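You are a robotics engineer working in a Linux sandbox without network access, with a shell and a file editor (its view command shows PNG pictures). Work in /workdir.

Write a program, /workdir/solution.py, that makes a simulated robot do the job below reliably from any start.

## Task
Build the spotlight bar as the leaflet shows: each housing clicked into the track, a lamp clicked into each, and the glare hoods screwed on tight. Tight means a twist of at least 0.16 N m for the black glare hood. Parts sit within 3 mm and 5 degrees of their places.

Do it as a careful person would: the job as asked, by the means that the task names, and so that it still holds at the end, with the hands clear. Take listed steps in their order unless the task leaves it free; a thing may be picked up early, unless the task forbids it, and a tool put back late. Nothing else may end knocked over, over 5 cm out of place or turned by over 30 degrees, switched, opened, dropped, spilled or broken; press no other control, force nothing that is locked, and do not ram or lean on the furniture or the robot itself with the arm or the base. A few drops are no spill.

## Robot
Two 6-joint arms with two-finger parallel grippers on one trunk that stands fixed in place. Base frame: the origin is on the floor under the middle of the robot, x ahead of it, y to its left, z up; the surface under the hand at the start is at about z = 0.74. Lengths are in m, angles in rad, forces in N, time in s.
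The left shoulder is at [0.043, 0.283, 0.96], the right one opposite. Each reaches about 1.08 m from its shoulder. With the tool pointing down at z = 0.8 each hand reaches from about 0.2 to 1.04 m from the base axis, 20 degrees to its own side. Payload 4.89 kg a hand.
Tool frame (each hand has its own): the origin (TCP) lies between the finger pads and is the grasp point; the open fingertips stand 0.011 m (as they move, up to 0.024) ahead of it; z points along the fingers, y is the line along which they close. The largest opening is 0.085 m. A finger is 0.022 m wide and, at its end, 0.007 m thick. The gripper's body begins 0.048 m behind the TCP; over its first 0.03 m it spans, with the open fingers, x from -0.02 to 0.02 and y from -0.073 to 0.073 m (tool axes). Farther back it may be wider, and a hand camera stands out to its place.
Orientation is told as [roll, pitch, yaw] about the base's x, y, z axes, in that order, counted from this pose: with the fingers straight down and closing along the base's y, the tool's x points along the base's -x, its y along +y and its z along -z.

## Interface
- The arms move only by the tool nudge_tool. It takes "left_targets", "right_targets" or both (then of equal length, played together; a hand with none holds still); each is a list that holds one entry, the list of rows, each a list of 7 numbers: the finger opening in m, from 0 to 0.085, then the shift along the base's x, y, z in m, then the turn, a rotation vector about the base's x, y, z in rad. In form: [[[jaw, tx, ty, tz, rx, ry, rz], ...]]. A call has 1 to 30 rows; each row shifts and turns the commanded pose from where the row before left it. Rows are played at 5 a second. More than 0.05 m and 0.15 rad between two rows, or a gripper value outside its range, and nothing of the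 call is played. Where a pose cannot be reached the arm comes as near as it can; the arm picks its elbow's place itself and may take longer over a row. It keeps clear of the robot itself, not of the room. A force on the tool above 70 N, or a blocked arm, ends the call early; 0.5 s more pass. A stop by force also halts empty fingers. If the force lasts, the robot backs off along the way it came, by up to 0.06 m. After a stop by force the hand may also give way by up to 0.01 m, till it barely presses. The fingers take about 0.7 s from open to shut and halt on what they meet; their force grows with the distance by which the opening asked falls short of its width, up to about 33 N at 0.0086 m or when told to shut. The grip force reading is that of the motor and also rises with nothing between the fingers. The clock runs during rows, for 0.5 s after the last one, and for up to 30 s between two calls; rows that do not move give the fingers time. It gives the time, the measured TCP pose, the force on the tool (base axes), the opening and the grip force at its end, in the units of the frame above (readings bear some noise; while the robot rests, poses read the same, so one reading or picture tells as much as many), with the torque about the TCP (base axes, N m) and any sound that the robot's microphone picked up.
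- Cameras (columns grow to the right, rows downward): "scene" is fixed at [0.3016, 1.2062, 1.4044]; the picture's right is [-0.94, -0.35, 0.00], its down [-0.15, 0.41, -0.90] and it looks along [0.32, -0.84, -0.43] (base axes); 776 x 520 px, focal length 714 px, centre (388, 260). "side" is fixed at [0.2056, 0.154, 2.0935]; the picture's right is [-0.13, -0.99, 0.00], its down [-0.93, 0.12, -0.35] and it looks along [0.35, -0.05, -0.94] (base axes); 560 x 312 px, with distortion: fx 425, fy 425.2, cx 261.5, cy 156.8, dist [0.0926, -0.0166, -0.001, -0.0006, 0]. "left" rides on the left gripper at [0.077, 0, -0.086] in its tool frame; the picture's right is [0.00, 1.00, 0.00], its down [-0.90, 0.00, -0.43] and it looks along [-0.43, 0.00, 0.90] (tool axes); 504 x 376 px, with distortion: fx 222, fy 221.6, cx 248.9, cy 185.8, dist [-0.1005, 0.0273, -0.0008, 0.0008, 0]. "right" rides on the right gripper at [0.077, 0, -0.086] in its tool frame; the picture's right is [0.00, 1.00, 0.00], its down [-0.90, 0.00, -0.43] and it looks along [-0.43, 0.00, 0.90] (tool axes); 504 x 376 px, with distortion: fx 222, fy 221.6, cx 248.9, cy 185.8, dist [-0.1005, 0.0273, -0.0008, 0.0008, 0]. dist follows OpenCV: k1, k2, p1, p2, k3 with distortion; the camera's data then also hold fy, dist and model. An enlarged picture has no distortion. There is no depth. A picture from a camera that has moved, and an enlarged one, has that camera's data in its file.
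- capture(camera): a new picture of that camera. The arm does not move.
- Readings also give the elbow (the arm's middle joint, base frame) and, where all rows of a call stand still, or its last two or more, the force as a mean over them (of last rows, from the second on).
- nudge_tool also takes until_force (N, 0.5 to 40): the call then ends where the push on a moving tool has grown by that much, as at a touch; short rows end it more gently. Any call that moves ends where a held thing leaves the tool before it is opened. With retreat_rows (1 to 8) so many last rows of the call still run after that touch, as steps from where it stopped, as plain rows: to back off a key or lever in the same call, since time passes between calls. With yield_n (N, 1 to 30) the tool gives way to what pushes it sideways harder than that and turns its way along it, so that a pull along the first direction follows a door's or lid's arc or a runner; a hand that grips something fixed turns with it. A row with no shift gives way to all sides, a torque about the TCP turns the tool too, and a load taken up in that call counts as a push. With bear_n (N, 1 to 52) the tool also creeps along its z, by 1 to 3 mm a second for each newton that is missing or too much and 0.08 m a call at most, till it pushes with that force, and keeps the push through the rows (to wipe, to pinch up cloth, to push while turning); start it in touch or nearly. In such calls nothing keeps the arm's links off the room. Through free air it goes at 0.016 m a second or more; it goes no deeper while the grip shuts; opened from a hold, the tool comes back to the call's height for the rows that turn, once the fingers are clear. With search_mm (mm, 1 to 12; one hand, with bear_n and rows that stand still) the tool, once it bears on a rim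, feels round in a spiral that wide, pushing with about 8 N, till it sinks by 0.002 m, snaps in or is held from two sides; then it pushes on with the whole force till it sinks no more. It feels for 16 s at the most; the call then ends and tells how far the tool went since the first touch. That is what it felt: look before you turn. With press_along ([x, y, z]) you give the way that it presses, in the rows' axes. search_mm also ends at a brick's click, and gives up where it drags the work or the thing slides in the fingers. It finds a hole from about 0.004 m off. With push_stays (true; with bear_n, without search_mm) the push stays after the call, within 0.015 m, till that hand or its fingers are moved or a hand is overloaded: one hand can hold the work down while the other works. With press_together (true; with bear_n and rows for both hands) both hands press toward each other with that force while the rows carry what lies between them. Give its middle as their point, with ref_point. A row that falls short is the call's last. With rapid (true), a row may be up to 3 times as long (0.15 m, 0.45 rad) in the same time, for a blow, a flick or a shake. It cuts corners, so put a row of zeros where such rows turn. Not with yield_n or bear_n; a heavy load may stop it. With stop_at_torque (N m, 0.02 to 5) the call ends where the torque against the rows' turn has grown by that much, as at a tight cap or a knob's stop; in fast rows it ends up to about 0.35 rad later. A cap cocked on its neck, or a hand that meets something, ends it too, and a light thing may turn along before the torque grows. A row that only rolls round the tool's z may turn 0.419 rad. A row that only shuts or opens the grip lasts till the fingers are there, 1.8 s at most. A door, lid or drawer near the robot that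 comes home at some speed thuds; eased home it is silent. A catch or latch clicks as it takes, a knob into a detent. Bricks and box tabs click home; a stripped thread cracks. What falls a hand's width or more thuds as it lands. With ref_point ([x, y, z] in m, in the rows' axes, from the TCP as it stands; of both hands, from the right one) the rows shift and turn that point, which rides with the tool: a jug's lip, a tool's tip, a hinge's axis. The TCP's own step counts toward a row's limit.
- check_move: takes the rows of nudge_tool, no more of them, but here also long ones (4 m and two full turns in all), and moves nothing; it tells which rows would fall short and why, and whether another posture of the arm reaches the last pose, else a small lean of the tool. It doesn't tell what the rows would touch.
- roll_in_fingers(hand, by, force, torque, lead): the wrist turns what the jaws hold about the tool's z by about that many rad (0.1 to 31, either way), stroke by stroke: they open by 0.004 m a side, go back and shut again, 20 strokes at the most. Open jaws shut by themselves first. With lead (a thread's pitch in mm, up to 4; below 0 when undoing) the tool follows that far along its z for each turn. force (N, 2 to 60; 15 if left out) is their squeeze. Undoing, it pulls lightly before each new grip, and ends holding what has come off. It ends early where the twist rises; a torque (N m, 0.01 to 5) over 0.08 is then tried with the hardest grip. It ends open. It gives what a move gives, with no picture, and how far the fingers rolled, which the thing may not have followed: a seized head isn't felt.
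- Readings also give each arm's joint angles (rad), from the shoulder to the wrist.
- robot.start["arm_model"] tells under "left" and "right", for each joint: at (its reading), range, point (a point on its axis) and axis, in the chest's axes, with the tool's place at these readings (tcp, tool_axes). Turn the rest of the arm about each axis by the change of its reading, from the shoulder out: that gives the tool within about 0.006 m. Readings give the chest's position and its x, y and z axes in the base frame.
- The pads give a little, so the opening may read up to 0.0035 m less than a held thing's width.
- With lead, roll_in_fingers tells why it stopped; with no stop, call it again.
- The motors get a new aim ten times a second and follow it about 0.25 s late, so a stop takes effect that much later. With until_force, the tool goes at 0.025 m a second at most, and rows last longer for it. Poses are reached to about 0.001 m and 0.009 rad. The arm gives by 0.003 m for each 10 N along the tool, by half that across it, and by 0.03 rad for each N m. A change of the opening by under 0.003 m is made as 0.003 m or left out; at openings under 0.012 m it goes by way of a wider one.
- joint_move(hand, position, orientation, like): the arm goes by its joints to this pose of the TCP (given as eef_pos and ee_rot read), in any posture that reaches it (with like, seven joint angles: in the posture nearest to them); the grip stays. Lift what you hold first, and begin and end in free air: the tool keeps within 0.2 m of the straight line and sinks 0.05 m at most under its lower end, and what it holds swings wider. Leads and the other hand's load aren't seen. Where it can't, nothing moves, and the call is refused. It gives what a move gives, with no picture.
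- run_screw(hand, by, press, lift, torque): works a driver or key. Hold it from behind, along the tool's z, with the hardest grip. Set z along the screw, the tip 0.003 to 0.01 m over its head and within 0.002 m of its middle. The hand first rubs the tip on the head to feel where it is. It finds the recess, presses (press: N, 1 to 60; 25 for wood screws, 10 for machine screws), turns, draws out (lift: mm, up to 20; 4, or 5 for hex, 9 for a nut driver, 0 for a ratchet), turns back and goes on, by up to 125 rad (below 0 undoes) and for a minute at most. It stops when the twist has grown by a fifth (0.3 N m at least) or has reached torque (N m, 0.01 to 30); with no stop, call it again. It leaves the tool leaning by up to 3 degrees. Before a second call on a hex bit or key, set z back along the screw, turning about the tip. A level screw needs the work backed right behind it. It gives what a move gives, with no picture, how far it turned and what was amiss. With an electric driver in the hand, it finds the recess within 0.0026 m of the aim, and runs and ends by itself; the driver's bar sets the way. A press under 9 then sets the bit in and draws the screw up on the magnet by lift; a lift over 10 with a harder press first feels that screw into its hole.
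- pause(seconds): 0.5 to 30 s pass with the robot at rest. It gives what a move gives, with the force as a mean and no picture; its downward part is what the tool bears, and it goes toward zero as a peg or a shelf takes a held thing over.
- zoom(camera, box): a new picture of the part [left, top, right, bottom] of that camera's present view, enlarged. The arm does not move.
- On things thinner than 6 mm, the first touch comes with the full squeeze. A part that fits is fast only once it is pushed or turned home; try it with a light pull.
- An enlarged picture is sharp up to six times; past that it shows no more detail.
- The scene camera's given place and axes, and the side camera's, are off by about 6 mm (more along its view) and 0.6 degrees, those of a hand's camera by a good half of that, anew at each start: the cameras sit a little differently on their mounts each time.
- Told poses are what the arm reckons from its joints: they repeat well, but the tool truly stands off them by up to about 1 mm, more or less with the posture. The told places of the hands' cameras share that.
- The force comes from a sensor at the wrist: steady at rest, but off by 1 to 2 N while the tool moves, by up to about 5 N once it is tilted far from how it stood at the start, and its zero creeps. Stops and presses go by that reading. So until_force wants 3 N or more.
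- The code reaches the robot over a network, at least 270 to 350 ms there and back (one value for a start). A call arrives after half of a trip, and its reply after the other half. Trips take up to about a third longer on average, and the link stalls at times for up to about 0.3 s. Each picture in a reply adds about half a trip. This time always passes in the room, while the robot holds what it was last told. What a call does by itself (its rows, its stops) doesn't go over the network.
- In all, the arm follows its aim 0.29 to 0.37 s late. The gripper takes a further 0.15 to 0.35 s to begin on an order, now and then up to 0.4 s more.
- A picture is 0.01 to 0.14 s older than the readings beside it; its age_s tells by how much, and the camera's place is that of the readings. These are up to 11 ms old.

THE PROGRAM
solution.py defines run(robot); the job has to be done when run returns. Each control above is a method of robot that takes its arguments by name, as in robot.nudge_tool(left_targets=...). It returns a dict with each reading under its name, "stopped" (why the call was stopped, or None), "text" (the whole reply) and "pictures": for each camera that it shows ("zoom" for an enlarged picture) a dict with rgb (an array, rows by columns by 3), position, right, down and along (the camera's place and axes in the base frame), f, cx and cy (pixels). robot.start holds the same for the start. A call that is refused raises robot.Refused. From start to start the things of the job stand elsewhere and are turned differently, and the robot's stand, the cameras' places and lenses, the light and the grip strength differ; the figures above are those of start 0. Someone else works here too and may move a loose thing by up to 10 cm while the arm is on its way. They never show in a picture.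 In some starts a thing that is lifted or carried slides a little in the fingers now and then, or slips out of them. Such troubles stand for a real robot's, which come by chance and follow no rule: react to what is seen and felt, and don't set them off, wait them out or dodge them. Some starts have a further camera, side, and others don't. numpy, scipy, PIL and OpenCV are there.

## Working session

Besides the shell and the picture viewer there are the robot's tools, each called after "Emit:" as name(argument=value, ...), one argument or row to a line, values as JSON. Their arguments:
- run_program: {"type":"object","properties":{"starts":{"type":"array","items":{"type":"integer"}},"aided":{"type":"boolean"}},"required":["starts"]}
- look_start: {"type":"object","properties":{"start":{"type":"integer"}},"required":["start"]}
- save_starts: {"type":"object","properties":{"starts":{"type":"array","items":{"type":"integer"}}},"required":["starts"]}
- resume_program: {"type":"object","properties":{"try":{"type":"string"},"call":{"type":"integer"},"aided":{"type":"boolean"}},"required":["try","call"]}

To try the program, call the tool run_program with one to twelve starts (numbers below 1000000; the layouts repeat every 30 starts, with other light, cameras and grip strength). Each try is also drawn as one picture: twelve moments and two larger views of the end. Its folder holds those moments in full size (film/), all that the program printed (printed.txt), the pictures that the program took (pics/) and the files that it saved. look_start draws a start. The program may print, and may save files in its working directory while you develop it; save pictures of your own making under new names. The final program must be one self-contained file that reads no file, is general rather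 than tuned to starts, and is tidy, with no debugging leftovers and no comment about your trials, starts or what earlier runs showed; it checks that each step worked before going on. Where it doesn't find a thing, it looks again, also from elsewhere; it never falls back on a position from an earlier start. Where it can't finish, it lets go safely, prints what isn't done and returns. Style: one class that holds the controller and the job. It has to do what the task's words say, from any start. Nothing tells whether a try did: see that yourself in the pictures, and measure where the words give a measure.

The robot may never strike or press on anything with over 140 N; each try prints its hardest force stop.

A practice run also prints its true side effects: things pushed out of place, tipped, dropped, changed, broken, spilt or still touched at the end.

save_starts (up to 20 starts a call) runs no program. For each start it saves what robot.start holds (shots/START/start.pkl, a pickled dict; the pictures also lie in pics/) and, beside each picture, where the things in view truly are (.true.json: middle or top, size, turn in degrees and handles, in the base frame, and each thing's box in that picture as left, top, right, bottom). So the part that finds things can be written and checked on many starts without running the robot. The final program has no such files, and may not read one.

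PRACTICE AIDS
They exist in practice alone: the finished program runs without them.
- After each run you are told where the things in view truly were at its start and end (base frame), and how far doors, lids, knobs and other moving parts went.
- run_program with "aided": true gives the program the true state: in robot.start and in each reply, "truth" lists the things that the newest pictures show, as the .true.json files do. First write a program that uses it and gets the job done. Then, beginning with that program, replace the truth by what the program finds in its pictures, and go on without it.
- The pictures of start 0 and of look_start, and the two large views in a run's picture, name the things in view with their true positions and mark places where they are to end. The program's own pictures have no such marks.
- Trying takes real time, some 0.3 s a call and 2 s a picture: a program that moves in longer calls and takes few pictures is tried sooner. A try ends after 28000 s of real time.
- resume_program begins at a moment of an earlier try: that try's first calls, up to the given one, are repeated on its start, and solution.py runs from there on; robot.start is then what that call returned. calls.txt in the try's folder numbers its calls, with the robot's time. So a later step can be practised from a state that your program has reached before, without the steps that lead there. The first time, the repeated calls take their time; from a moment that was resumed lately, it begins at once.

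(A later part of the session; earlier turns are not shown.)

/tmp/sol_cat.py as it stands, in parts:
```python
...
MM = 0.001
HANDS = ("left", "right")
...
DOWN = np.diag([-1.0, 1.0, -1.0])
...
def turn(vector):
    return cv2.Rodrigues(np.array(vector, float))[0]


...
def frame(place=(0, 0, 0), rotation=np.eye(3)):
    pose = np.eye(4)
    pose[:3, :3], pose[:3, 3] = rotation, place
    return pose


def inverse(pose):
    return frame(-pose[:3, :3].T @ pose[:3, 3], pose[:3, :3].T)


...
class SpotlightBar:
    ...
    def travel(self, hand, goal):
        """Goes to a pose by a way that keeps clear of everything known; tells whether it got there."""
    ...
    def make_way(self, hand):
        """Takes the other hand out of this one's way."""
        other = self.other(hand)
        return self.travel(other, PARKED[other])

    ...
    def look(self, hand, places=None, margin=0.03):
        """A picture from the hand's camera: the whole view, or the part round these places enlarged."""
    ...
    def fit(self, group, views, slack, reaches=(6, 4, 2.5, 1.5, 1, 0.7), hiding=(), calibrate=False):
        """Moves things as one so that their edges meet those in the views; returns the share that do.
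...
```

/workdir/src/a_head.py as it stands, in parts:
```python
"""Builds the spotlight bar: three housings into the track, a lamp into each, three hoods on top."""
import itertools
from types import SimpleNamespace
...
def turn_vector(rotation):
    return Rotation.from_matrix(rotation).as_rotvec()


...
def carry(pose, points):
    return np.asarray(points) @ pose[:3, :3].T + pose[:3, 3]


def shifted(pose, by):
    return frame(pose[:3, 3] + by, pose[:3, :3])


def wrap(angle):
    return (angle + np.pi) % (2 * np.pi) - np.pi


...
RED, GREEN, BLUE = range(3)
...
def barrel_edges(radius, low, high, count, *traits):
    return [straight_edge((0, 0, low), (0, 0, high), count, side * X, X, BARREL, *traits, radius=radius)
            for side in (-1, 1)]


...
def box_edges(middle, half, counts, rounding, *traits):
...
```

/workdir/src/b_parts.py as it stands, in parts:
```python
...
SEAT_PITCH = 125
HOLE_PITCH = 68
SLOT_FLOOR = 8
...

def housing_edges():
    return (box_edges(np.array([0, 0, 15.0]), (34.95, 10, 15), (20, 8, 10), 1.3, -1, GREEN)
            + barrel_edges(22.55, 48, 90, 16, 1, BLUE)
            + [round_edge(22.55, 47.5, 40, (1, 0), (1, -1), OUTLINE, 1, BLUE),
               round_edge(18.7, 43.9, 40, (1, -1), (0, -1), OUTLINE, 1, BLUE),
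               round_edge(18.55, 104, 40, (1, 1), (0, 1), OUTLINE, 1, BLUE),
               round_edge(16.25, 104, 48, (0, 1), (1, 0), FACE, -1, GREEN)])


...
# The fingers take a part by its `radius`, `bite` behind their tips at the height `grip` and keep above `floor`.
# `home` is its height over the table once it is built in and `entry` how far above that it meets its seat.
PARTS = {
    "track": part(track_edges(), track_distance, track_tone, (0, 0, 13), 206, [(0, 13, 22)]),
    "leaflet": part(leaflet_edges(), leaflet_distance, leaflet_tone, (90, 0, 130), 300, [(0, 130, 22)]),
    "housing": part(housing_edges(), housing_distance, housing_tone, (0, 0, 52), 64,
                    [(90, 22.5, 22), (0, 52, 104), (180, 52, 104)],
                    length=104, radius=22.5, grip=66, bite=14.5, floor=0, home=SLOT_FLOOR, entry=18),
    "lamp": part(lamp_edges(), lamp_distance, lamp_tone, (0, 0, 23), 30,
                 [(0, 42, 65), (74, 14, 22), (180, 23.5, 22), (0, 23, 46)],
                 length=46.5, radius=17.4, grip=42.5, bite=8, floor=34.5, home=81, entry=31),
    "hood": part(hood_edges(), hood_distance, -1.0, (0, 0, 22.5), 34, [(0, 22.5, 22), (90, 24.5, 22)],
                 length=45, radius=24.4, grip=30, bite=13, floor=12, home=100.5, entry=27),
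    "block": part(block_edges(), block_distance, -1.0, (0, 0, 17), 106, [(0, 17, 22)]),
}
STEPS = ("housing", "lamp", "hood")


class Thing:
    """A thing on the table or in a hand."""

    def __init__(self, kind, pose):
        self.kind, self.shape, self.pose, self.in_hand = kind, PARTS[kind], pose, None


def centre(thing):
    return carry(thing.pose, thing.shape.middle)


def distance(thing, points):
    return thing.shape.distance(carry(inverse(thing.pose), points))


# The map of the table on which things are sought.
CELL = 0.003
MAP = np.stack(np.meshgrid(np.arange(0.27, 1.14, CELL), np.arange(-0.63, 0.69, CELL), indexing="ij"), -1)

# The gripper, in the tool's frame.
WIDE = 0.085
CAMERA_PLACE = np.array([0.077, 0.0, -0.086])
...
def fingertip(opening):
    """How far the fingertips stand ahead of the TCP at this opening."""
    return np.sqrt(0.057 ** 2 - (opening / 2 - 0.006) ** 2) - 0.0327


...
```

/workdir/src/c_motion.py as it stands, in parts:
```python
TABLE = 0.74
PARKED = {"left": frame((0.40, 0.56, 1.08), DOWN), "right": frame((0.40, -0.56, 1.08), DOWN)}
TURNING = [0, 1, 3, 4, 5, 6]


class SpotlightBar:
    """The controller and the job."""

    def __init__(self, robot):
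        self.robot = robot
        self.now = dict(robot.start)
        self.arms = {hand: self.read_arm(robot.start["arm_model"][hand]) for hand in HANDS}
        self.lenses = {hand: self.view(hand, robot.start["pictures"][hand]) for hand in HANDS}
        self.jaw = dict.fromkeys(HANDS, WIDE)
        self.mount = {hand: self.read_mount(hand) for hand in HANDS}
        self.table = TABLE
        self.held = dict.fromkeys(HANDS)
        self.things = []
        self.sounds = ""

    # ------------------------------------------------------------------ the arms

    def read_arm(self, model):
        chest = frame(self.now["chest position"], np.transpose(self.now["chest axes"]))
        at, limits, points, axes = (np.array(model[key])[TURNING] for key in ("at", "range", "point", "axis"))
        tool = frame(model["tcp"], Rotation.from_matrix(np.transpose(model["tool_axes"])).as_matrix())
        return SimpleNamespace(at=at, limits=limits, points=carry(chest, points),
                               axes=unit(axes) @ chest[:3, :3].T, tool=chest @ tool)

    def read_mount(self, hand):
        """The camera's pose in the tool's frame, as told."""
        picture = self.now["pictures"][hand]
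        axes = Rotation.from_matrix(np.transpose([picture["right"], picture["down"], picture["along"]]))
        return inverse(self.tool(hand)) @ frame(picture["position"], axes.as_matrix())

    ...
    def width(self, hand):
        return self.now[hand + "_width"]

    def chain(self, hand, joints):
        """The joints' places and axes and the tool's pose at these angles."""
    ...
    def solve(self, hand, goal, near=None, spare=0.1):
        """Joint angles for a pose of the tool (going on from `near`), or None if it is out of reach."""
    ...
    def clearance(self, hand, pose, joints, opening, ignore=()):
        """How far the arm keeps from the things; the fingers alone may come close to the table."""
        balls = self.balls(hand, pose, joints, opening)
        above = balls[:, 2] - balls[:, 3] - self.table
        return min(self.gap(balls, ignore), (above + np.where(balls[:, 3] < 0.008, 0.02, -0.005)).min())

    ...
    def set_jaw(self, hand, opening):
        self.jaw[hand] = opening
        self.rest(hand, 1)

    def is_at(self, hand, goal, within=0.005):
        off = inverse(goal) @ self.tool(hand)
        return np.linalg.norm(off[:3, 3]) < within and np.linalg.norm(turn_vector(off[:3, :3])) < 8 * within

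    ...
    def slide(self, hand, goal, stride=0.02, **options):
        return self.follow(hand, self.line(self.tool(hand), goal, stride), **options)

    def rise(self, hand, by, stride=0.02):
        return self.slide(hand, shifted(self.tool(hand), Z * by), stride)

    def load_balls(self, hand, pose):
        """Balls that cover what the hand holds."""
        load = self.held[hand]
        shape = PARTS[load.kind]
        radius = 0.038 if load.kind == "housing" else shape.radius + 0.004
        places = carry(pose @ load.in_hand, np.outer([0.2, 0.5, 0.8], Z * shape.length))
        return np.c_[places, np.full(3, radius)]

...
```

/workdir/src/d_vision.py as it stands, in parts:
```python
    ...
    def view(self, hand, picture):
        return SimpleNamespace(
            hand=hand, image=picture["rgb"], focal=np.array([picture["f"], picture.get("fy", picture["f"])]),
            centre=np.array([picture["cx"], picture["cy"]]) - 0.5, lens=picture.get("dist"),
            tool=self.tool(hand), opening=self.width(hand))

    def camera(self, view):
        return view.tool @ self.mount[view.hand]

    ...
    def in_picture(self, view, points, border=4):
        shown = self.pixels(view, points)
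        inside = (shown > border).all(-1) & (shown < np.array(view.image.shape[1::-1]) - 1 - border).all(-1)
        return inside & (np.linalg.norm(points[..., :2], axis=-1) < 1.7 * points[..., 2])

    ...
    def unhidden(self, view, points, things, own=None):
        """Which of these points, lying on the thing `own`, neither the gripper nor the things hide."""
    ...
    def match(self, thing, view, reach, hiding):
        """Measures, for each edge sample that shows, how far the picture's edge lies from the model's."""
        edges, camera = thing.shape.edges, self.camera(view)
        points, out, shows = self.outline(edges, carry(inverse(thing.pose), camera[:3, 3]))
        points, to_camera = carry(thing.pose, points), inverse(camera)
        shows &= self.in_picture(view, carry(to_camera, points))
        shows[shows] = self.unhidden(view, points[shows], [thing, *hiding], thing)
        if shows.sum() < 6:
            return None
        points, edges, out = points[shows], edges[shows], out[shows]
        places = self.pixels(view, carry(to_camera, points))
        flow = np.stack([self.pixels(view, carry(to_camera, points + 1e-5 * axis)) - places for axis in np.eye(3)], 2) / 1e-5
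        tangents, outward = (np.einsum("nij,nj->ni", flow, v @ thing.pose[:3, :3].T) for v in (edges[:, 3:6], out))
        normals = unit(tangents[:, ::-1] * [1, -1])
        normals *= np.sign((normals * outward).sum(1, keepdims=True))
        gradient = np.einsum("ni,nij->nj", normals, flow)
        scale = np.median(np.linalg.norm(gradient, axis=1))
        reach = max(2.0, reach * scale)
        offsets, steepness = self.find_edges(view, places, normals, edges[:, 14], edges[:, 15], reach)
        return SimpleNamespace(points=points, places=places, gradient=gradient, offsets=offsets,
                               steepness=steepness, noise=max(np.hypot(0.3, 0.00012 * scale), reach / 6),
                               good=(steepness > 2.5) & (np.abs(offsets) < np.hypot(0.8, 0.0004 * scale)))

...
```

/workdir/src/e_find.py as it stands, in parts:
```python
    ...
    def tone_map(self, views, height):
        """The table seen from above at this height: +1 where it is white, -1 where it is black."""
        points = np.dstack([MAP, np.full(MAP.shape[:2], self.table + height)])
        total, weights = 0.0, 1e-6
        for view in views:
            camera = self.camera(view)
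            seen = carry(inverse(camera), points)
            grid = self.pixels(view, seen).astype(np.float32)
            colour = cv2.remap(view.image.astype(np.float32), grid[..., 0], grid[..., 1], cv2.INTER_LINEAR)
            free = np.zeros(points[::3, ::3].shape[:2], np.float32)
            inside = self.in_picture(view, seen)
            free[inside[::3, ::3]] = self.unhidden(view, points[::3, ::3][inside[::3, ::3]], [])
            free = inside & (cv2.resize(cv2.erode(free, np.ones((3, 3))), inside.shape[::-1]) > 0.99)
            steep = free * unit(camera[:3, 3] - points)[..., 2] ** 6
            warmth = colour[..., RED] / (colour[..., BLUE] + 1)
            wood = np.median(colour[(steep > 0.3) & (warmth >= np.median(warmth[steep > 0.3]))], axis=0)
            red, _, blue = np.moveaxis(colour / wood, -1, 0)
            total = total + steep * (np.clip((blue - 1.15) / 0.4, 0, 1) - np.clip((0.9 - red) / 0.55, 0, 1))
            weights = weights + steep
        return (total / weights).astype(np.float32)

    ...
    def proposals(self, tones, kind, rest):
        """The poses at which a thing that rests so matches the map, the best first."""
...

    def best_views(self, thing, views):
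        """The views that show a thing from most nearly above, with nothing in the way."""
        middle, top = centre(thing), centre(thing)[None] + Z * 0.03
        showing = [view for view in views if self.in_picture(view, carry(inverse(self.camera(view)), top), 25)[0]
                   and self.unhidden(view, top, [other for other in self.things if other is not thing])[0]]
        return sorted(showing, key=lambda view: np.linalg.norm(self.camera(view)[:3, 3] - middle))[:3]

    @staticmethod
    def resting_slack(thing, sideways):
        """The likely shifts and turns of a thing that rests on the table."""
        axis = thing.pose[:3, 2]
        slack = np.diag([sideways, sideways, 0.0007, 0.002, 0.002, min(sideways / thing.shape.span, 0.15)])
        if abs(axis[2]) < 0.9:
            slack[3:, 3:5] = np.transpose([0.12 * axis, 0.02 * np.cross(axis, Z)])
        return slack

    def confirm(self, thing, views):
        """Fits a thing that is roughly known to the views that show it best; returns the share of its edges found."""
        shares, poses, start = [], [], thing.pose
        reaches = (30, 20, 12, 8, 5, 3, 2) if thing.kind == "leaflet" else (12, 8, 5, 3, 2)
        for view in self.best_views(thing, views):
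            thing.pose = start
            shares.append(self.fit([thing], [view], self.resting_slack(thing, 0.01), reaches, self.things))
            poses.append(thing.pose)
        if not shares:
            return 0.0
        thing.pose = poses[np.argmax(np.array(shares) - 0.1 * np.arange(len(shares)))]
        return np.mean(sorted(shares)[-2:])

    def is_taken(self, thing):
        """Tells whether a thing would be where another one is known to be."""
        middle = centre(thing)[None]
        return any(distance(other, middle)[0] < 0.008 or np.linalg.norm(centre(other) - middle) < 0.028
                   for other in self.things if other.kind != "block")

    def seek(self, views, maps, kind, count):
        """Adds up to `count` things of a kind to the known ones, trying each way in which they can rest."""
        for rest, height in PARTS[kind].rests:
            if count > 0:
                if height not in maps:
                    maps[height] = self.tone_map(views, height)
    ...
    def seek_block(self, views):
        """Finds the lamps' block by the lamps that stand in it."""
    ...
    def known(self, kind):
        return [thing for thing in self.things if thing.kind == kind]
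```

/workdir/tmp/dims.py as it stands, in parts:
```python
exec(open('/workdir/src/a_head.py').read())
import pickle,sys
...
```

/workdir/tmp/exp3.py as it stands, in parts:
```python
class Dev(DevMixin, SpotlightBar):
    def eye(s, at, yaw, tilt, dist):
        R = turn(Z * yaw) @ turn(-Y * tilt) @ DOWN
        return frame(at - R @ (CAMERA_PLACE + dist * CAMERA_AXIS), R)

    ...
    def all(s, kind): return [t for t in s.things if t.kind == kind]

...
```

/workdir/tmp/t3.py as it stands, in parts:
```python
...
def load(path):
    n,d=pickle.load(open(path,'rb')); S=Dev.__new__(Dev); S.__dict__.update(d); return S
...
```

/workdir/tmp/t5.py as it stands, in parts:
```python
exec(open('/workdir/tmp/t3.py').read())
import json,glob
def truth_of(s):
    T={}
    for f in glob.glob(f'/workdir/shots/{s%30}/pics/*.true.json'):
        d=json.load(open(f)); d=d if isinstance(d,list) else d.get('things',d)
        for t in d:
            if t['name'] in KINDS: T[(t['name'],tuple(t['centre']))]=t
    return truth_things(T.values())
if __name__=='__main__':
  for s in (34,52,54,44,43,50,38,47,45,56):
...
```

```bash
cd /workdir; python3 - <<'E'
p='/workdir/src/e_find.py'; s=open(p).read()
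s=s.replace("centre(thing)[None] + Z * 0.03","centre(thing)[None] + Z * 0.06")
s+='''
    def built(self):
        """The track and what is built into it."""
        return self.known("track") + [thing for seat in self.seats for thing in seat]

    def loose(self, kind):
        return [thing for thing in self.known(kind) if thing not in self.built()]

    def home(self, kind, seat):
        """The pose that a part is to have in this seat."""
        return self.known("track")[0].pose @ frame(((seat - 1) * SEAT_PITCH * MM, 0, PARTS[kind].home))

    def survey(self):
        """Pictures of the whole table from above."""
        views = []
        for hand, side in zip(HANDS, (1, -1)):
            self.make_way(hand)
            for x, y in SURVEY:
                if self.travel(hand, frame((x, side * y, self.table + 0.34), DOWN)):
                    views.append(self.look(hand))
        return views

    def take_stock(self, views):
        """Checks the known things in these views and seeks those that aren't known or have been moved."""
        maps, bar = {}, self.built()
        self.things = [thing for thing in self.things
                       if thing in bar or thing.kind == "block" or self.confirm(thing, views) > 0.7]
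        if not bar or not self.find_bar(views):
            self.things = [thing for thing in self.things if thing not in bar]
            self.seek_bar(views, maps, bar)
        for kind, count in (("leaflet", 1), ("housing", 3), ("hood", 3), ("lamp", 3)):
            self.seek(views, maps, kind, count - len(self.known(kind)))
        self.seek_block(views)

    def find_bar(self, views):
        bar = self.built()
        shares = [self.fit(bar, [view], self.resting_slack(bar[0], 0.01), (12, 8, 5, 3, 2), self.things)
                  for view in self.best_views(bar[0], views)[::-1]]
        return max(shares, default=0) > 0.65

    def seek_bar(self, views, maps, bar):
        """Finds the track, together with whatever is built into it."""
        rest, height = PARTS["track"].rests[0]
        maps[height] = self.tone_map(views, height)
        bar = bar or [Thing("track", np.eye(4))]
        relative = [inverse(bar[0].pose) @ thing.pose for thing in bar]
        self.things += bar
        best = (0.0, bar[0].pose)
        for pose in self.proposals(maps[height], "track", rest)[:5]:
            flip = turn(Z * np.pi * (pose[:3, 0] @ bar[0].pose[:3, 0] < 0))
            for thing, offset in zip(bar, relative):
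                thing.pose = pose @ frame(rotation=flip) @ offset
            best = max(best, (self.find_bar(views), bar[0].pose), key=lambda found: found[0])
        for thing, offset in zip(bar, relative):
            thing.pose = best[1] @ offset
'''
open(p,'w').write(s)
E
sed -n '/def take_stock/,$p' src/e_find.py | head -5
```

```text
    def take_stock(self, views):
        """Checks the known things in these views and seeks those that aren't known or have been moved."""
        maps, bar = {}, self.built()
        self.things = [thing for thing in self.things
                       if thing in bar or thing.kind == "block" or self.confirm(thing, views) > 0.7]
```

```bash
cd /workdir; python3 - <<'E'
p='/workdir/src/e_find.py'; s=open(p).read()
s=s[:s.index('    def best_views')]+'''    def best_views(self, thing, views):
        """The views that show a thing from nearest by, with nothing in the way."""
        middle, top = centre(thing), centre(thing)[None] + Z * 0.06
        others = [other for other in self.things if other not in self.group(thing)]
        showing = [view for view in views if self.in_picture(view, carry(inverse(self.camera(view)), middle), 25)
                   and self.unhidden(view, top, others)[0]]
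        return sorted(showing, key=lambda view: np.linalg.norm(self.camera(view)[:3, 3] - middle))[:3]

    @staticmethod
    def resting_slack(thing, sideways):
        """The likely shifts and turns of a thing that rests on the table."""
        axis = thing.pose[:3, 2]
        slack = np.diag([sideways, sideways, 0.0005, 0.002, 0.002, min(sideways / thing.shape.span, 0.15)])
        if abs(axis[2]) < 0.9:
            slack[3:, 3:5] = np.transpose([0.12 * axis, 0.02 * np.cross(axis, Z)])
        return slack

    def confirm(self, thing, views):
        """Fits a thing that is roughly known to the views that show it best; returns the share of its edges found."""
        shares, poses, start = [], [], thing.pose
        reaches = (30, 20, 12, 8, 5, 3, 2) if thing.kind == "leaflet" else (12, 8, 5, 3, 2, 1)
        for view in self.best_views(thing, views):
            self.put(thing, start)
            shares.append(self.fit(self.group(thing), [view], self.resting_slack(thing, 0.01), reaches, self.things))
            poses.append(thing.pose)
        if not shares:
            return 0.0
        share = np.mean(sorted(shares)[-2:])
        self.put(thing, poses[np.argmax(shares - 0.1 * np.arange(len(shares)))] if share > FOUND else start)
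        return share

    def is_taken(self, thing):
        """Tells whether a thing would be where another one is known to be."""
        middle = centre(thing)[None]
        return any(distance(other, middle)[0] < 0.008 or np.linalg.norm(centre(other) - middle) < 0.028
                   for other in self.things if other.kind != "block")

    def seek(self, views, maps, kind, count):
        """Adds up to `count` things of a kind to the known ones, trying each way in which they can rest."""
        for rest, height in PARTS[kind].rests:
            if count > 0:
                found = (Thing(kind, pose) for pose in self.proposals(maps(height), kind, rest))
                found = itertools.islice((thing for thing in found if not self.is_taken(thing)), count + 7)
                shares = {thing: self.confirm(thing, views) for thing in found}
                for thing in sorted(shares, key=shares.get, reverse=True):
                    if count > 0 and shares[thing] > FOUND and not self.is_taken(thing):
                        self.things.append(thing)
                        count -= 1

    def seek_bar(self, views, maps):
        """Finds the track, with whatever is built into it; tells whether it did."""
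        (rest, height), along, found = self.track.shape.rests[0], self.track.pose[:3, 0], [(0.0, self.track.pose)]
        for pose in self.proposals(maps(height), "track", rest)[:5]:
            self.put(self.track, pose @ frame(rotation=turn(Z * np.pi * (pose[:3, 0] @ along < 0))))
            found.append((self.confirm(self.track, views), self.track.pose))
        share, pose = max(found, key=lambda entry: entry[0])
        self.put(self.track, pose)
        return share > FOUND

    def seek_block(self, views):
        """Finds the lamps' block by the lamps that stand in it."""
        lamps = np.array([thing.pose[:3, 3] for thing in self.known("lamp")
                          if thing.pose[2, 2] > 0.9 and 0.012 < thing.pose[2, 3] - self.table < 0.03]).reshape(-1, 3)
        holes = np.outer([-1, 0, 1], X * HOLE_PITCH * MM)

        def holds_them(block):
            apart = carry(block.pose, holes)[:, None, :2] - lamps[:, :2]
            return (np.linalg.norm(apart, axis=2).min(0) < 0.012).all()

        if len(lamps) and not any(map(holds_them, self.known("block"))):
            blocks = [Thing("block", frame((*lamps[0, :2], self.table), turn(Z * yaw)) @ frame(hole))
                      for yaw in np.arange(0, np.pi, 0.1) for hole in holes]
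            blocks = sorted(filter(holds_them, blocks), key=lambda block: self.confirm(block, views))
            self.things = [thing for thing in self.things if thing.kind != "block"] + blocks[-1:]

    def survey(self, again=False):
        """Pictures of the whole table from above; when taken `again`, from other places."""
        views = []
        for hand, side in zip(HANDS, (1, -1)):
            self.make_way(hand)
            for x, y in SURVEY[again]:
                if self.travel(hand, frame((x, side * y, self.table + 0.34 - 0.04 * again), DOWN)):
                    views.append(self.look(hand))
        return views

    def take_stock(self, views):
        """Checks the known things in these views and seeks the others; tells whether all are known then."""
        maps = functools.cache(lambda height: self.tone_map(views, height))
        for thing in self.known("leaflet") + [thing for kind in STEPS for thing in self.loose(kind)]:
            if self.confirm(thing, views) < FOUND:
                self.things.remove(thing)
        self.bar_known = self.confirm(self.track, views) > 0.82 or self.seek_bar(views, maps)
        for kind in ("leaflet", "housing", "hood", "lamp"):
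            self.seek(views, maps, kind, self.missing(kind))
        self.seek_block(views)
        return self.bar_known and not any(self.missing(kind) for kind in ("leaflet", *STEPS))

    def look_round(self):
        views = self.survey()
        if not self.take_stock(views):
            views += self.survey(again=True)
            self.take_stock(views)
        return views

    def calibrate(self, hand):
        """Learns how the hand's camera sits on it, and the table's height, from views all round the track."""
        self.make_way(hand)
        middle, views = centre(self.track), []
        for yaw, tilts in ((0, (0.44, -0.2)), (1.5, (0.3, -0.2)), (-1.5, (-0.2, 0.3))):
            for tilt in tilts[:5 - len(views)]:
                rotation = turn(Z * yaw) @ turn(-Y * tilt) @ DOWN
                poses = (frame(middle - X * back - rotation @ carry(self.mount[hand], Z * 0.27), rotation)
                         for back in (0, 0.06, 0.12))
                if any(self.stance(hand, pose, WIDE, hover=0) is not None and self.travel(hand, pose) for pose in poses):
                    views.append(self.look(hand))
        mount, pose = self.mount[hand], self.track.pose
        if len(views) > 2 and self.fit(self.built(), views, (0.01, 0.001, 0.002, 0.03), (10, 6, 4, 2.5, 1.5, 1, 0.7),
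                                       self.things, calibrate=True) > FOUND:
            self.table = self.track.pose[2, 3]
            return True
        self.mount[hand] = mount
        self.put(self.track, pose)
        return False
'''
s=s.replace("self.unhidden(view, points[::3, ::3][inside[::3, ::3]], [])","self.unhidden(view, points[::3, ::3][inside[::3, ::3]], view.load)")
open(p,'w').write(s)

p='/workdir/src/b_parts.py'; s=open(p).read()
s=s.replace('''CELL = 0.003
''','''CELL = 0.003
FOUND = 0.7
SURVEY = (((0.5, 0.4), (0.5, 0.13), (0.78, 0.13), (0.78, 0.4)),
          ((0.42, 0.5), (0.42, 0.25), (0.5, 0.0), (0.66, 0.05), (0.66, 0.27), (0.8, 0.27), (0.66, 0.52)))
''')
open(p,'w').write(s)
p='/workdir/src/a_head.py'; s=open(p).read()
s=s.replace("import itertools","import functools\nimport itertools")
open(p,'w').write(s)

p='/workdir/src/d_vision.py'; s=open(p).read()
s=s.replace("tool=self.tool(hand), opening=self.width(hand))","tool=self.tool(hand), opening=self.width(hand),\n            load=[Thing(load.kind, self.tool(hand) @ load.in_hand) for load in [self.held[hand]] if load])")
s=s.replace("self.unhidden(view, points[shows], [thing, *hiding], thing)","self.unhidden(view, points[shows], [*hiding, *view.load * (thing.in_hand is None)], thing)")
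open(p,'w').write(s)

p='/workdir/src/c_motion.py'; s=open(p).read()
a=s.index('class SpotlightBar'); b=s.index('    # ------------------------------------------------------------------ the arms')
s=s[:a]+'''class Trouble(Exception):
    """A step didn't go as planned."""


class SpotlightBar:
    """The controller and the job."""

    def __init__(self, robot):
        self.robot = robot
        self.now = dict(robot.start)
        self.arms = {hand: self.read_arm(robot.start["arm_model"][hand]) for hand in HANDS}
        self.held = dict.fromkeys(HANDS)
        self.jaw = dict.fromkeys(HANDS, WIDE)
        self.lenses = {hand: self.view(hand, robot.start["pictures"][hand]) for hand in HANDS}
        self.mount = {hand: self.read_mount(hand) for hand in HANDS}
        self.table = TABLE
        self.track = Thing("track", frame())
        self.bar_known = False
        self.things = [self.track]
        self.seats = [[], [], []]
        self.tight = set()
        self.sounds = ""

    # ------------------------------------------------------------------ the things

    def known(self, kind):
        return [thing for thing in self.things if thing.kind == kind]

    def built(self):
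        """The track and what is built into it."""
        return [self.track, *itertools.chain(*self.seats)]

    def loose(self, kind):
        return [thing for thing in self.known(kind) if thing not in self.built()]

    def missing(self, kind):
        in_hands = [load for load in self.held.values() if load and load.kind == kind]
        return (3 if kind in STEPS else 1) - len(self.known(kind) + in_hands)

    def group(self, thing):
        """What moves along with a thing."""
        return self.built() if thing is self.track else [thing]

    def put(self, thing, pose):
        """Notes a thing's new pose."""
        change = pose @ inverse(thing.pose)
        for member in self.group(thing):
            member.pose = straightened(change @ member.pose)

    def home(self, kind, seat):
        """The pose that a part is to have in a seat."""
        return self.track.pose @ frame(((seat - 1) * SEAT_PITCH * MM, 0, PARTS[kind].home))

'''+s[b:]
s=s.replace("        shape = PARTS[load.kind]\n","        shape = load.shape\n")
open(p,'w').write(s)
p='/workdir/src/a_head.py'; s=open(p).read()
s=s.replace('''def wrap(''','''def straightened(pose):
    """The pose without the rounding errors that its axes have gathered."""
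    return frame(pose[:3, 3], Rotation.from_matrix(pose[:3, :3]).as_matrix())


def spun(pose, angle):
    return pose @ frame(rotation=turn(Z * angle))


def angle_between(a, b):
    return np.arccos(np.clip((np.sum(a[:3, :3] * b[:3, :3]) - 1) / 2, -1, 1))


def wrap(''')
open(p,'w').write(s)
p='/workdir/src/e_find.py'; s=open(p).read()
s=s.replace("pose @ frame(rotation=turn(Z * np.pi * (pose[:3, 0] @ along < 0)))","spun(pose, np.pi * (pose[:3, 0] @ along < 0))")
open(p,'w').write(s)
E
cat > src/f_plan.py <<'E'

    # ------------------------------------------------------------------ planning

    @staticmethod
    def grip(shape, lean):
        """The tool's pose on a part, in the part's frame, when it leans so far toward its camera's side."""
        rotation = turn(Y * lean) @ turn(Z * np.pi) @ DOWN
        height = max(shape.grip, shape.floor + (shape.bite * np.cos(lean) + 0.011 * abs(np.sin(lean))) * (abs(lean) < 1.2))
        return frame(Z * min(height, shape.length + 0.002) - rotation[:, 2] * (fingertip(2 * shape.radius) - shape.bite),
                     rotation)

    def grips(self, thing, lean):
        """The tool's poses that take a thing as it rests with that lean and with the fingers level."""
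        up = thing.pose[2, :3]
        if abs(up[2]) > 0.95:
            spins = np.arange(12) * np.pi / 6
        else:
            spins = np.arctan2(up[1], up[0]) + np.array([0, np.pi])
        poses = [spun(thing.pose, spin) @ self.grip(thing.shape, lean) for spin in spins]
        tips = [(x, 0, fingertip(2 * thing.shape.radius)) for x in (-0.011, 0.011)]
        return [shifted(pose, Z * max(0, self.table + 0.0035 - carry(pose, tips)[:, 2].min()))
                for pose in poses if pose[2, 2] < -0.55]

    def placings(self, thing, in_hand, seat):
        """The tool's poses that hold a part in a seat."""
        spins = (0, np.pi) if thing.kind == "housing" else np.arange(12) * np.pi / 6
        return [spun(self.home(thing.kind, seat), spin) @ inverse(in_hand) for spin in spins]

    def stance(self, hand, pose, opening, ignore=(), hover=HOVER):
        """What it costs to come straight down to a pose, or None if the arm can't or there is no room."""
        joints = self.solve(hand, pose)
        above = joints if joints is None else self.solve(hand, shifted(pose, Z * hover), joints)
        if above is None:
            return None
        room = min(self.clearance(hand, shifted(pose, Z * hover * share), joints + share * (above - joints), opening, ignore)
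                   for share in (0, 0.15, 0.5, 1))
        if room < 0.002:
            return None
        return (max(0, 0.012 - room) * 300 + max(0, 0.7 - min(joints[2], above[2])) * 3
                + 0.1 * abs(joints[5]) + max(0, abs(joints[5]) - 2.6) * 3 + max(0, abs(np.cos(joints[4])) - 0.75) * 5)

    @staticmethod
    def cheapest(options):
        """The option (cost first) that costs least, or None."""
        return min((option for option in options if option[0] is not None), key=lambda option: option[0], default=None)

    def best_grip(self, hand, thing, poses):
        """The cost, the tool's pose and the opening of the best of these grips."""
        widths = 2 * thing.shape.radius + np.array([0.018, 0.009])
        return self.cheapest((cost + extra, pose, opening) for pose in poses for opening, extra in zip(widths, (0, 1))
                             if (cost := self.stance(hand, pose, opening, [thing])) is not None)

    def best_placing(self, hand, thing, in_hand, seats):
        """The cost, the tool's pose and the seat of the best way to build in a part that is held so."""
        opening = 2 * thing.shape.radius + 0.014
        return self.cheapest((self.stance(hand, pose, opening, [thing, *self.seats[seat]], thing.shape.entry + HOVER), pose, seat)
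                             for seat in seats for pose in self.placings(thing, in_hand, seat) if pose[2, 2] < -0.4)

    def direct(self, thing, seats):
        """The cost, hand, lean, tool's pose and opening of the best grip by which a part can be built in at once."""
        options = []
        for extra, lean in LEANS[thing.kind == "housing" or thing.pose[2, 2] < 0.9]:
            if options and self.cheapest(options)[0] < extra + 1:
                break
            for hand in HANDS:
                poses = self.grips(thing, lean)
                for poses in [[pose] for pose in poses] if thing.kind == "housing" else [poses]:
                    grip = self.best_grip(hand, thing, poses)
                    placing = grip and self.best_placing(hand, thing, inverse(grip[1]) @ thing.pose, seats)
                    if placing:
                        options.append((extra + grip[0] + placing[0], hand, lean, *grip[1:]))
        return self.cheapest(options)

    def free_spots(self, thing):
        """Places on the table with room round them, those near the thing and in easy reach first."""
        spots = MAP[40:190:14, 60:360:14].reshape(-1, 2)
        others = [other for other in self.things if other is not thing]
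        points = np.c_[spots, np.full(len(spots), self.table + 0.02)]
        room = np.min([distance(other, points) for other in others], 0)
        cost = (np.linalg.norm(spots - centre(thing)[:2], axis=1) + np.linalg.norm(spots - [0.58, 0], axis=1)
                + 10 * np.maximum(0, 0.11 - room))
        return [spots[i] for i in np.argsort(cost) if room[i] > thing.shape.span + 0.012][:12]

    def set_downs(self, hand, thing, in_hand, spot):
        """The costs and tool's poses of the ways to set a thing that is held so down at a spot."""
        options, shape = [], thing.shape
        for (rest, _), yaw in itertools.product(shape.rests[thing.kind == "lamp":][:1 + (thing.kind == "hood")],
                                                np.arange(8) * np.pi / 4):
            across = inverse(in_hand)[:3, 1]
            for flip in (0, np.pi)[:1 + (rest[2, 2] < 0.9)]:
                pose = spun(frame((*spot, self.table), turn(Z * yaw)) @ rest, flip - np.arctan2(across[1], across[0]))
                tool = pose @ inverse(in_hand)
                if tool[2, 2] < -0.55 and carry(pose, shape.edges[:, :3])[:, 2].min() > self.table - 0.0025:
                    options.append((self.stance(hand, tool, 2 * shape.radius + 0.014, [thing]), tool))
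        return sorted((option for option in options if option[0] is not None), key=lambda option: option[0])

    def best_set_down(self, hand, thing, in_hand, seats):
        """A pose of the tool that sets a part down so that it can be built in from there."""
        start, found = thing.pose, None
        for spot in self.free_spots(thing):
            options = []
            for cost, tool in self.set_downs(hand, thing, in_hand, spot):
                thing.pose = tool @ in_hand
                if onward := self.direct(thing, seats) if seats else (0,):
                    options.append((cost + onward[0], tool))
            thing.pose = start
            found = self.cheapest(options + [found] * bool(found))
            if found and found[0] < 3:
                break
        return found

    def relay(self, thing, seats):
        """The cost, hand, lean, tool's pose and opening of a grip by which a part can be set down better."""
        options = [(grip[0] + extra, hand, lean, *grip[1:]) for hand in HANDS for extra, lean in RELAY_LEANS
                   for pose in self.grips(thing, lean) if (grip := self.best_grip(hand, thing, [pose]))]
        return next((option for option in sorted(options, key=lambda option: option[0])[:6]
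                     if self.best_set_down(option[1], thing, inverse(option[3]) @ thing.pose, seats)), None)
E
cat > src/g_job.py <<'E'

    # ------------------------------------------------------------------ handling a part

    def go(self, hand, goal):
        if not self.travel(hand, goal):
            raise Trouble("the arm didn't get there")

    def settle(self, hand, goal, tip=np.zeros(3)):
        """Brings the tool to a pose, with care for where this point of it comes to stand."""
        if not self.slide(hand, goal):
            raise Trouble("the hand was stopped")
        for _ in range(2):
            off = carry(goal, tip) - carry(self.tool(hand), tip)
            if np.linalg.norm(off[:2]) > 0.0007:
                self.slide(hand, shifted(self.tool(hand), 0.8 * off))

    def lower(self, hand, by, force):
        """Goes straight down until it touches; tells whether it did."""
        self.slide(hand, shifted(self.tool(hand), -Z * by), 0.004, until_force=force)
        return bool(self.now["stopped"])

    def press(self, hand, force):
        self.rest(hand, 7, bear_n=force, press_along=[0, 0, -1])

    def is_holding(self, hand, shape):
        return abs(self.width(hand) - 2 * shape.radius + 0.001) < 0.003

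    def check_neighbours(self, view):
        """Makes sure that the loose things in plain view are still where they were."""
        for thing in [thing for kind in STEPS for thing in self.loose(kind)]:
            if np.linalg.norm(centre(thing) - view.tool[:3, 3]) < 0.22:
                match = self.match(thing, view, 0.001, self.things)
                if match and len(match.good) > 40 and self.best_views(thing, [view]) and self.confirm(thing, [view]) < 0.5:
                    raise Trouble(f"a {thing.kind} isn't where it was")

    def pick(self, thing, hand, lean, pose, opening):
        """Takes a thing off the table."""
        self.make_way(hand)
        self.jaw[hand] = opening
        for _ in range(3):
            self.go(hand, shifted(pose, Z * HOVER))
            view, planned = self.look(hand), pose
            if self.confirm(thing, [view]) < FOUND:
                raise Trouble(f"the {thing.kind} isn't where it was")
            pose = min(self.grips(thing, lean), key=lambda option: angle_between(option, planned), default=None)
            if pose is None or np.linalg.norm(pose[:3, 3] - planned[:3, 3]) < 0.006:
                break
        self.check_neighbours(view)
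        grip = pose is not None and self.best_grip(hand, thing, [pose])
        if not grip:
            return False
        self.jaw[hand] = grip[2]
        self.settle(hand, shifted(pose, Z * 0.05))
        if self.lower(hand, self.tool(hand)[2, 3] - pose[2, 3], 5):
            raise Trouble(f"the fingers met something on their way to the {thing.kind}")
        self.set_jaw(hand, 2 * thing.shape.radius - 0.011)
        if not self.is_holding(hand, thing.shape):
            raise Trouble(f"the fingers didn't get the {thing.kind}")
        thing.in_hand = inverse(self.tool(hand)) @ thing.pose
        thing.in_hand[1, 3] -= carry(thing.in_hand, Z * thing.shape.grip)[1]
        self.things.remove(thing)
        self.held[hand] = thing
        if not self.rise(hand, HOVER):
            raise Trouble(f"the {thing.kind} didn't come up")
        return True

    def measure_load(self, hand, view, hiding=()):
        """Finds how the part sits in the fingers now; it is taken to have slid only if the picture says so."""
        thing, axes = self.held[hand], view.tool[:3, :3]
        expected, axis = view.tool @ thing.in_hand, axes @ thing.in_hand[:3, 2]
        probe = Thing(thing.kind, expected)
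        probe.in_hand, probe.shape = thing.in_hand, HELD_SHAPES[thing.kind]
        pivot = carry(expected, Z * thing.shape.grip)
        turns = np.transpose([axes[:, 1], axis, np.cross(axis, axes[:, 1])])
        best = (0.0, expected)
        for slip, tilt, swing, bonus in ((0.001, 0.006, 0, 0.08), (0.005, 0.08, 0, 0.03), (0.008, 0.15, -0.25, 0),
                                         (0.008, 0.15, 0.25, 0), (0.008, 0.15, -0.55, 0), (0.008, 0.15, 0.55, 0)):
            if best[0] - bonus < 0.93:
                spin = turn(axes[:, 1] * swing)
                probe.pose = frame(pivot - spin @ pivot, spin) @ expected
                slack = np.zeros((6, 6))
                slack[:3, :3], slack[3:, 3:] = axes * [slip, 0.0008, slip], turns * [tilt, 0.01 + tilt / 2, 0.008]
                reaches = (12, 8, 5, 3, 2, 1.2, 0.7) if slip > 0.002 else (2.5, 1.5, 1, 0.7)
                share = self.fit([probe], [view], slack, reaches, hiding)
                best = max(best, (share + bonus, probe.pose), key=lambda entry: entry[0])
        if best[0] < FOUND or not self.is_holding(hand, thing.shape):
            raise Trouble(f"the {thing.kind} isn't in the fingers as it was")
        thing.pose, thing.in_hand = best[1], inverse(view.tool) @ best[1]

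    def look_at_load(self, hand, also=()):
        """An enlarged picture of the held part's telling edges, and of these places."""
        thing = self.held[hand]
        places = carry(self.tool(hand) @ thing.in_hand, HELD_SHAPES[thing.kind].edges[:, :3])
        return self.look(hand, np.vstack([places, *also]), 0.012)

    def let_go(self, hand):
        """Opens the fingers and takes the hand up and away."""
        thing = self.held[hand]
        thing.pose, thing.in_hand, self.held[hand] = self.tool(hand) @ thing.in_hand, None, None
        self.set_jaw(hand, 2 * thing.shape.radius + 0.014)
        self.things.append(thing)
        self.rise(hand, HOVER)

    def set_down(self, hand, seats):
        """Sets the held part down at a free spot, if it can be where it is easy to take up again."""
        thing = self.held[hand]
        found = self.best_set_down(hand, thing, thing.in_hand, seats) or self.best_set_down(hand, thing, thing.in_hand, ())
        if not found:
            raise Trouble(f"there is no place to set the {thing.kind} down")
        self.go(hand, shifted(found[1], Z * HOVER))
        self.settle(hand, shifted(found[1], Z * 0.03))
        self.lower(hand, 0.036, 4)
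        self.let_go(hand)

    # ------------------------------------------------------------------ building a part in

    def sight_bar(self, view, sideways):
        start = self.track.pose
        reaches = (10, 6, 4, 2.5, 1.5, 1, 0.7) if sideways > 0.003 else (2.5, 1.5, 1, 0.7)
        if self.fit(self.built(), [view], (sideways, 0.0003, 0.001, 4 * sideways), reaches, self.things) < 0.55:
            self.put(self.track, start)
            raise Trouble("the track isn't where it was")

    def aim(self, hand, seat):
        """The tool's pose, nearest to its present one, that holds the part in its seat."""
        thing, tool = self.held[hand], self.tool(hand)
        home = self.home(thing.kind, seat)
        across = (inverse(home) @ tool @ thing.in_hand)[:3, 0]
        spin = np.arctan2(across[1], across[0])
        return spun(home, np.pi * np.round(spin / np.pi) if thing.kind == "housing" else spin) @ inverse(thing.in_hand)

    def height_left(self, hand, seat):
        """How far the held part stands above its home."""
        thing = self.held[hand]
        return (inverse(self.home(thing.kind, seat)) @ self.tool(hand) @ thing.in_hand)[2, 3]

    def enter(self, hand, seat):
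        """Lines the held part up with its seat and lowers it in, as far as it goes without force."""
        thing = self.held[hand]
        shape = thing.shape
        mouth = carry(self.home(thing.kind, seat), [(x, 0, shape.entry) for x in (-shape.radius - 0.012, shape.radius + 0.012)])
        for offset in ((0, 0), (0, 0), (0, 1), (0, -1), (1, 0), (-1, 0)):
            self.go(hand, shifted(self.aim(hand, seat), Z * (shape.entry + HOVER)))
            self.sight_bar(self.look(hand), 0.006)
            self.sight_bar(self.look(hand, mouth, 0.025), 0.001)
            self.settle(hand, shifted(self.aim(hand, seat), Z * (shape.entry + 0.02)))
            self.measure_load(hand, self.look_at_load(hand))
            goal = self.aim(hand, seat)
            if self.stance(hand, goal, self.width(hand), self.seats[seat], shape.entry) is None:
                return False
            aside = self.track.pose[:3, :2] @ offset * 0.0015
            self.settle(hand, shifted(goal, Z * (shape.entry + 0.004) + aside), thing.in_hand[:3, 3])
            self.lower(hand, shape.entry + 0.006, 6)
            if shape.catch < self.height_left(hand, seat) < shape.entry - 0.001:
                self.lower(hand, self.height_left(hand, seat) + 0.004, 14)
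            if self.height_left(hand, seat) < shape.catch:
                return True
            self.rise(hand, shape.entry + 0.02 - self.height_left(hand, seat), 0.008)
        raise Trouble(f"the {thing.kind} doesn't go into its seat")

    def click_home(self, hand, seat):
        """Presses the held part until it clicks; tells whether it did."""
        for force in (28, 40):
            if "snap" not in self.sounds:
                self.press(hand, force)
        return "snap" in self.sounds

    def build_in(self, hand, seats):
        thing = self.held[hand]
        placing = self.best_placing(hand, thing, thing.in_hand, seats)
        if not placing:
            return self.set_down(hand, seats)
        _, pose, seat = placing
        self.go(hand, shifted(pose, Z * (thing.shape.entry + HOVER)))
        self.sounds = ""
        if not self.enter(hand, seat):
            return self.set_down(hand, seats)
        if thing.kind == "hood" or self.click_home(hand, seat):
            self.tight.update([thing] * (thing.kind != "hood"))
        self.let_go(hand)
        thing.pose = self.home(thing.kind, seat)
        self.seats[seat].append(thing)

    def twist(self, hand):
        return self.now[hand + "_torque"][2]

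    def swing(self, hand, seat):
        """The widest arc, as a first pose and an angle, through which the hand can turn a hood."""
        hood = self.seats[seat][-1]
        pose = self.home("hood", seat) @ self.grip(hood.shape, 0)
        joints = next((q for spin in (0, 2, 4) if (q := self.solve(hand, pose := spun(pose, spin))) is not None), None)
        if joints is None:
            return 0.0, pose
        axes, tool = self.chain(hand, joints)[1:]
        pose = spun(pose, -joints[5] * np.sign(axes[5] @ tool[:3, 2]))
        rolls = np.arange(-8, 9) * 0.3
        free = [self.stance(hand, spun(pose, roll), 0.068, self.seats[seat]) is not None for roll in rolls]
        runs = [[roll for roll, _ in run] for is_free, run in itertools.groupby(zip(rolls, free), lambda e: e[1]) if is_free]
        run = max(runs, key=len, default=[0])
        return run[-1] - run[0], spun(pose, run[0])

    def roll(self, hand, angle, sink=0.0, **options):
        """Turns the tool clockwise, as seen from above, and follows the thread down."""
        count = int(np.ceil(abs(angle) / (0.15 if options else 0.4)))
        step = [0, 0, -sink / count, 0, 0, -angle / count]
        return self.play(hand, [step] * count + [np.zeros(6)] * min(3, 30 - count), **options)

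    def tighten(self, seat):
        """Screws the hood that lies on a seat's thread down until it is tight."""
        hood = self.seats[seat][-1]
        hand = max(HANDS, key=lambda hand: self.swing(hand, seat)[0] - self.is_at(hand, PARKED[hand]))
        if self.swing(hand, seat)[0] < 1.1:
            raise Trouble("no hand can turn the hood")
        self.make_way(hand)
        self.jaw[hand], turned = 0.068, 0.0
        self.go(hand, shifted(self.swing(hand, seat)[1], Z * HOVER))
        self.sight_bar(self.look(hand), 0.004)
        arc, start = self.swing(hand, seat)
        arc = min(arc, 4.9)
        self.settle(hand, shifted(start, Z * 0.04))
        if self.lower(hand, self.tool(hand)[2, 3] - start[2, 3] - 0.002, 5):
            raise Trouble("the fingers met something on their way to the hood")
        while turned < 2.2 * THREAD:
            self.settle(hand, shifted(start, Z * 0.002))
            zero, left = self.twist(hand), arc - 0.5
            self.set_jaw(hand, 0.037)
            if not self.is_holding(hand, hood.shape):
                raise Trouble("the fingers didn't get the hood")
            self.slide(hand, shifted(self.tool(hand), -Z * 0.001))
            if not self.roll(hand, left, left * LEAD, stop_at_torque=0.07):
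                twists = [0.0]
                while len(twists) < 11 and not (twists[-1] > TIGHT and twists[-2] > 0.7 * TIGHT):
                    self.roll(hand, 0.05, 0.0003)
                    twists.append(self.twist(hand) - zero)
                if min(twists[-2:]) > 0.7 * TIGHT:
                    self.tight.add(hood)
            rolled = wrap(turn_vector(start[:3, :3].T @ self.tool(hand)[:3, :3])[2] - arc / 2) + arc / 2
            turned += max(rolled, 1.0)
            self.set_jaw(hand, 0.068)
            if hood in self.tight:
                break
            self.roll(hand, -rolled)
        self.rise(hand, HOVER)
        if hood not in self.tight:
            raise Trouble("the hood doesn't get tight")

    # ------------------------------------------------------------------ the job

    def next_move(self, kind, seats):
        """Builds one more part of a kind in, or brings one into a better place for that."""
        things = self.loose(kind)
        plans = [(*plan, thing) for thing in things if (plan := self.direct(thing, seats))]
        direct = bool(plans)
        plans = plans or itertools.islice(((*plan, thing) for thing in things if (plan := self.relay(thing, seats))), 1)
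        plan = self.cheapest(plans)
        if not plan:
            raise Trouble(f"no {kind} can be taken")
        _, hand, lean, pose, opening, thing = plan
        if self.pick(thing, hand, lean, pose, opening):
            self.build_in(hand, seats) if direct else self.set_down(hand, seats)

    def next_step(self):
        """Does the next thing that the leaflet asks for; tells whether there was one."""
        for level, kind in enumerate(STEPS):
            for seat, parts in enumerate(self.seats):
                if len(parts) == level + 1 and parts[-1] not in self.tight:
                    self.tighten(seat)
                    return True
            if seats := [seat for seat, parts in enumerate(self.seats) if len(parts) == level]:
                self.next_move(kind, seats)
                return True
        return False

    def work(self):
        views = self.look_round()
        for hand in HANDS[::-1]:
            self.calibrate(hand)
        self.take_stock(views)
        while self.next_step():
            pass
        for hand in HANDS:
            self.make_way(hand)
E
python3 - <<'E'
p='/workdir/src/b_parts.py'; s=open(p).read()
s=s.replace("home=SLOT_FLOOR, entry=18)","home=SLOT_FLOOR, entry=18, catch=4)").replace("home=81, entry=31)","home=81, entry=31, catch=4)").replace("home=100.5, entry=27)","home=100.5, entry=27, catch=6.5)")
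s=s.replace("# `home` is its height over the table once it is built in and `entry` how far above that it meets its seat.","# `home` is its height over the table once it is built in. It meets its seat `entry` above that and slides in\n# freely to less than `catch` above it.")
s=s.replace('''STEPS = ("housing", "lamp", "hood")
''','''STEPS = ("housing", "lamp", "hood")

# Between the fingers only a housing's foot shows clearly.
HELD_SHAPES = {**PARTS, "housing": SimpleNamespace(**{**vars(PARTS["housing"]), "edges": np.vstack(foot_edges())})}

# The hood's thread: its length as an angle, its lead per rad, and the twist (N m) to which it is tightened.
THREAD = 18.5
LEAD = 1.5 * MM / (2 * np.pi)
TIGHT = 0.235
''')
s=s.replace('''def housing_edges():
    return (box_edges(np.array([0, 0, 15.0]), (34.95, 10, 15), (20, 8, 10), 1.3, -1, GREEN)
            + barrel_edges(22.55''','''def foot_edges():
    return box_edges(np.array([0, 0, 15.0]), (34.95, 10, 15), (20, 8, 10), 1.3, -1, GREEN)


def housing_edges():
    return (foot_edges() + barrel_edges(22.55''')
open(p,'w').write(s)
p='/workdir/src/c_motion.py'; s=open(p).read()
s=s.replace('''TURNING = [0, 1, 3, 4, 5, 6]
''','''TURNING = [0, 1, 3, 4, 5, 6]
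HOVER = 0.07

# Costs and leans of the tool against a part's axis: for a part that stands, for one that is to be turned
# upright, and for one that is only to be set down elsewhere.
LEANS = ([(0, 0.0), (2, 0.35), (4, 0.6)], [(0, 0.785), (1, 0.62), (2, 0.95)])
RELAY_LEANS = [(0, np.pi / 2), (0.5, -np.pi / 2), (0.5, 1.15), (1, -2.0), (1, 0.785), (1, -2.36), (1.5, 2.36), (0, 0.0)]
''')
open(p,'w').write(s)
E
cat > tmp/mock.py <<'E'
exec(open('/workdir/tmp/t5.py').read().split("if __name__")[0])
class Mock(SpotlightBar):
    """kinematics only"""
    def setpose(s,h,pose):
        q=s.solve(h,pose,s.joints(h),spare=0.0)
        if q is None: s.log.append('IKFAIL'); return False
        a=np.zeros(7); a[TURNING]=q; s.now[h+'_joint angles']=a; s.now[h+'_eef_pos']=pose[:3,3].copy(); s.now[h+'_ee_rot']=Rotation.from_matrix(pose[:3,:3]@DOWN).as_euler('xyz'); return True
    def play(s,h,steps,**k):
        s.calls+=1; s.now['stopped']=None
        for st in steps:
            s.rows+=1; p=s.tool(h); assert np.linalg.norm(st[:3])<=0.05 and np.linalg.norm(st[3:])<=(0.419 if abs(st[3])+abs(st[4])==0 else 0.15),st
            if not s.setpose(h,frame(p[:3,3]+st[:3],turn(st[3:])@p[:3,:3])): break
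        s.now[h+'_width']=s.jaw[h]+0.011*(s.held[h] is not None or s.jaw[h] in (0.037,))
        return True
    def look(s,h,*a): s.pics+=1; return SimpleNamespace(tool=s.tool(h))
    def confirm(s,*a): return 1.0
    def fit(s,*a,**k): return 1.0
    def check_neighbours(s,v): pass
    def is_holding(s,*a): return True
    def measure_load(s,*a): pass
    def click_home(s,*a): return True
    def lower(s,h,by,f):
        if s.held[h]: by-=0.003
        s.slide(h,shifted(s.tool(h),-Z*by)); return False
    def pick(s,th,h,lean,pose,op):
        s.log.append(f'{th.kind[:3]}:{h[0]}{lean:.1f}{"n" if op<2*th.shape.radius+0.01 else ""}'); return super().pick(th,h,lean,pose,op)
    def set_down(s,*a): s.log.append('DOWN'); return super().set_down(*a)
    def tighten(s,seat):
        arcs=[s.swing(h,seat)[0] for h in HANDS]; s.log.append('[%.1f,%.1f]'%tuple(arcs))
        hand = max(HANDS, key=lambda hand: s.swing(hand, seat)[0] - s.is_at(hand, PARKED[hand])); s.make_way(hand); s.go(hand, shifted(s.swing(hand, seat)[1], Z * HOVER))
        s.tight.add(s.seats[seat][-1])
    def travel(s,h,g):
        ok=super().travel(h,g)
        if not ok: s.log.append('NOWAY')
        return ok
LEAF=pickle.load(open('/workdir/tmp/leaf.pkl','rb')) if os.path.exists('/workdir/tmp/leaf.pkl') else {}
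def setup(s):
    S=Mock(SimpleNamespace(start=pickle.load(open(f'/workdir/shots/{s}/start.pkl','rb')))); S.calls=S.pics=S.rows=0; S.log=[]
    T=truth_of(s); S.track=next(t for t in T if t.kind=='track'); S.things=T
    if not S.known('leaflet') and s in LEAF: S.things.append(Thing('leaflet',LEAF[s]))
    return S
if __name__=='__main__':
  for s in map(int,sys.argv[1:]):
    S=setup(s); t0=time.time(); n=[len(S.known(k)) for k in ('leaflet','housing','lamp','hood','block')]
    try:
        S.survey()
        for h in HANDS[::-1]:
            p=S.pics; S.calibrate(h); S.log.append(f'cal{S.pics-p}')
        while S.next_step(): assert len(S.log)<60
        for h in HANDS: S.make_way(h)
        res='ok'
    except Trouble as e: res='TROUBLE '+str(e)
    print(s,n,res,f'{time.time()-t0:.0f}s',S.calls,S.pics,S.rows,' '.join(S.log),flush=True)
E
python3 tmp/mock.py 0 1 2
```

```text
Traceback (most recent call last):
  File "/workdir/tmp/mock.py", line 49, in <module>
    while S.next_step(): assert len(S.log)<60
          ~~~~~~~~~~~^^
  File "/tmp/sol_cat.py", line 1324, in next_step
    self.next_move(kind, seats)
    ~~~~~~~~~~~~~~^^^^^^^^^^^^^
  File "/tmp/sol_cat.py", line 1306, in next_move
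    plans = [(*plan, thing) for thing in things if (plan := self.direct(thing, seats))]
                                                            ~~~~~~~~~~~^^^^^^^^^^^^^^
  File "/tmp/sol_cat.py", line 999, in direct
    for extra, lean in LEANS[thing.kind == "housing" or thing.pose[2, 2] < 0.9]:
                       ~~~~~^^^^^^^^^^^^^^^^^^^^^^^^^^^^^^^^^^^^^^^^^^^^^^^^^^^
TypeError: tuple indices must be integers or slices, not numpy.bool
```

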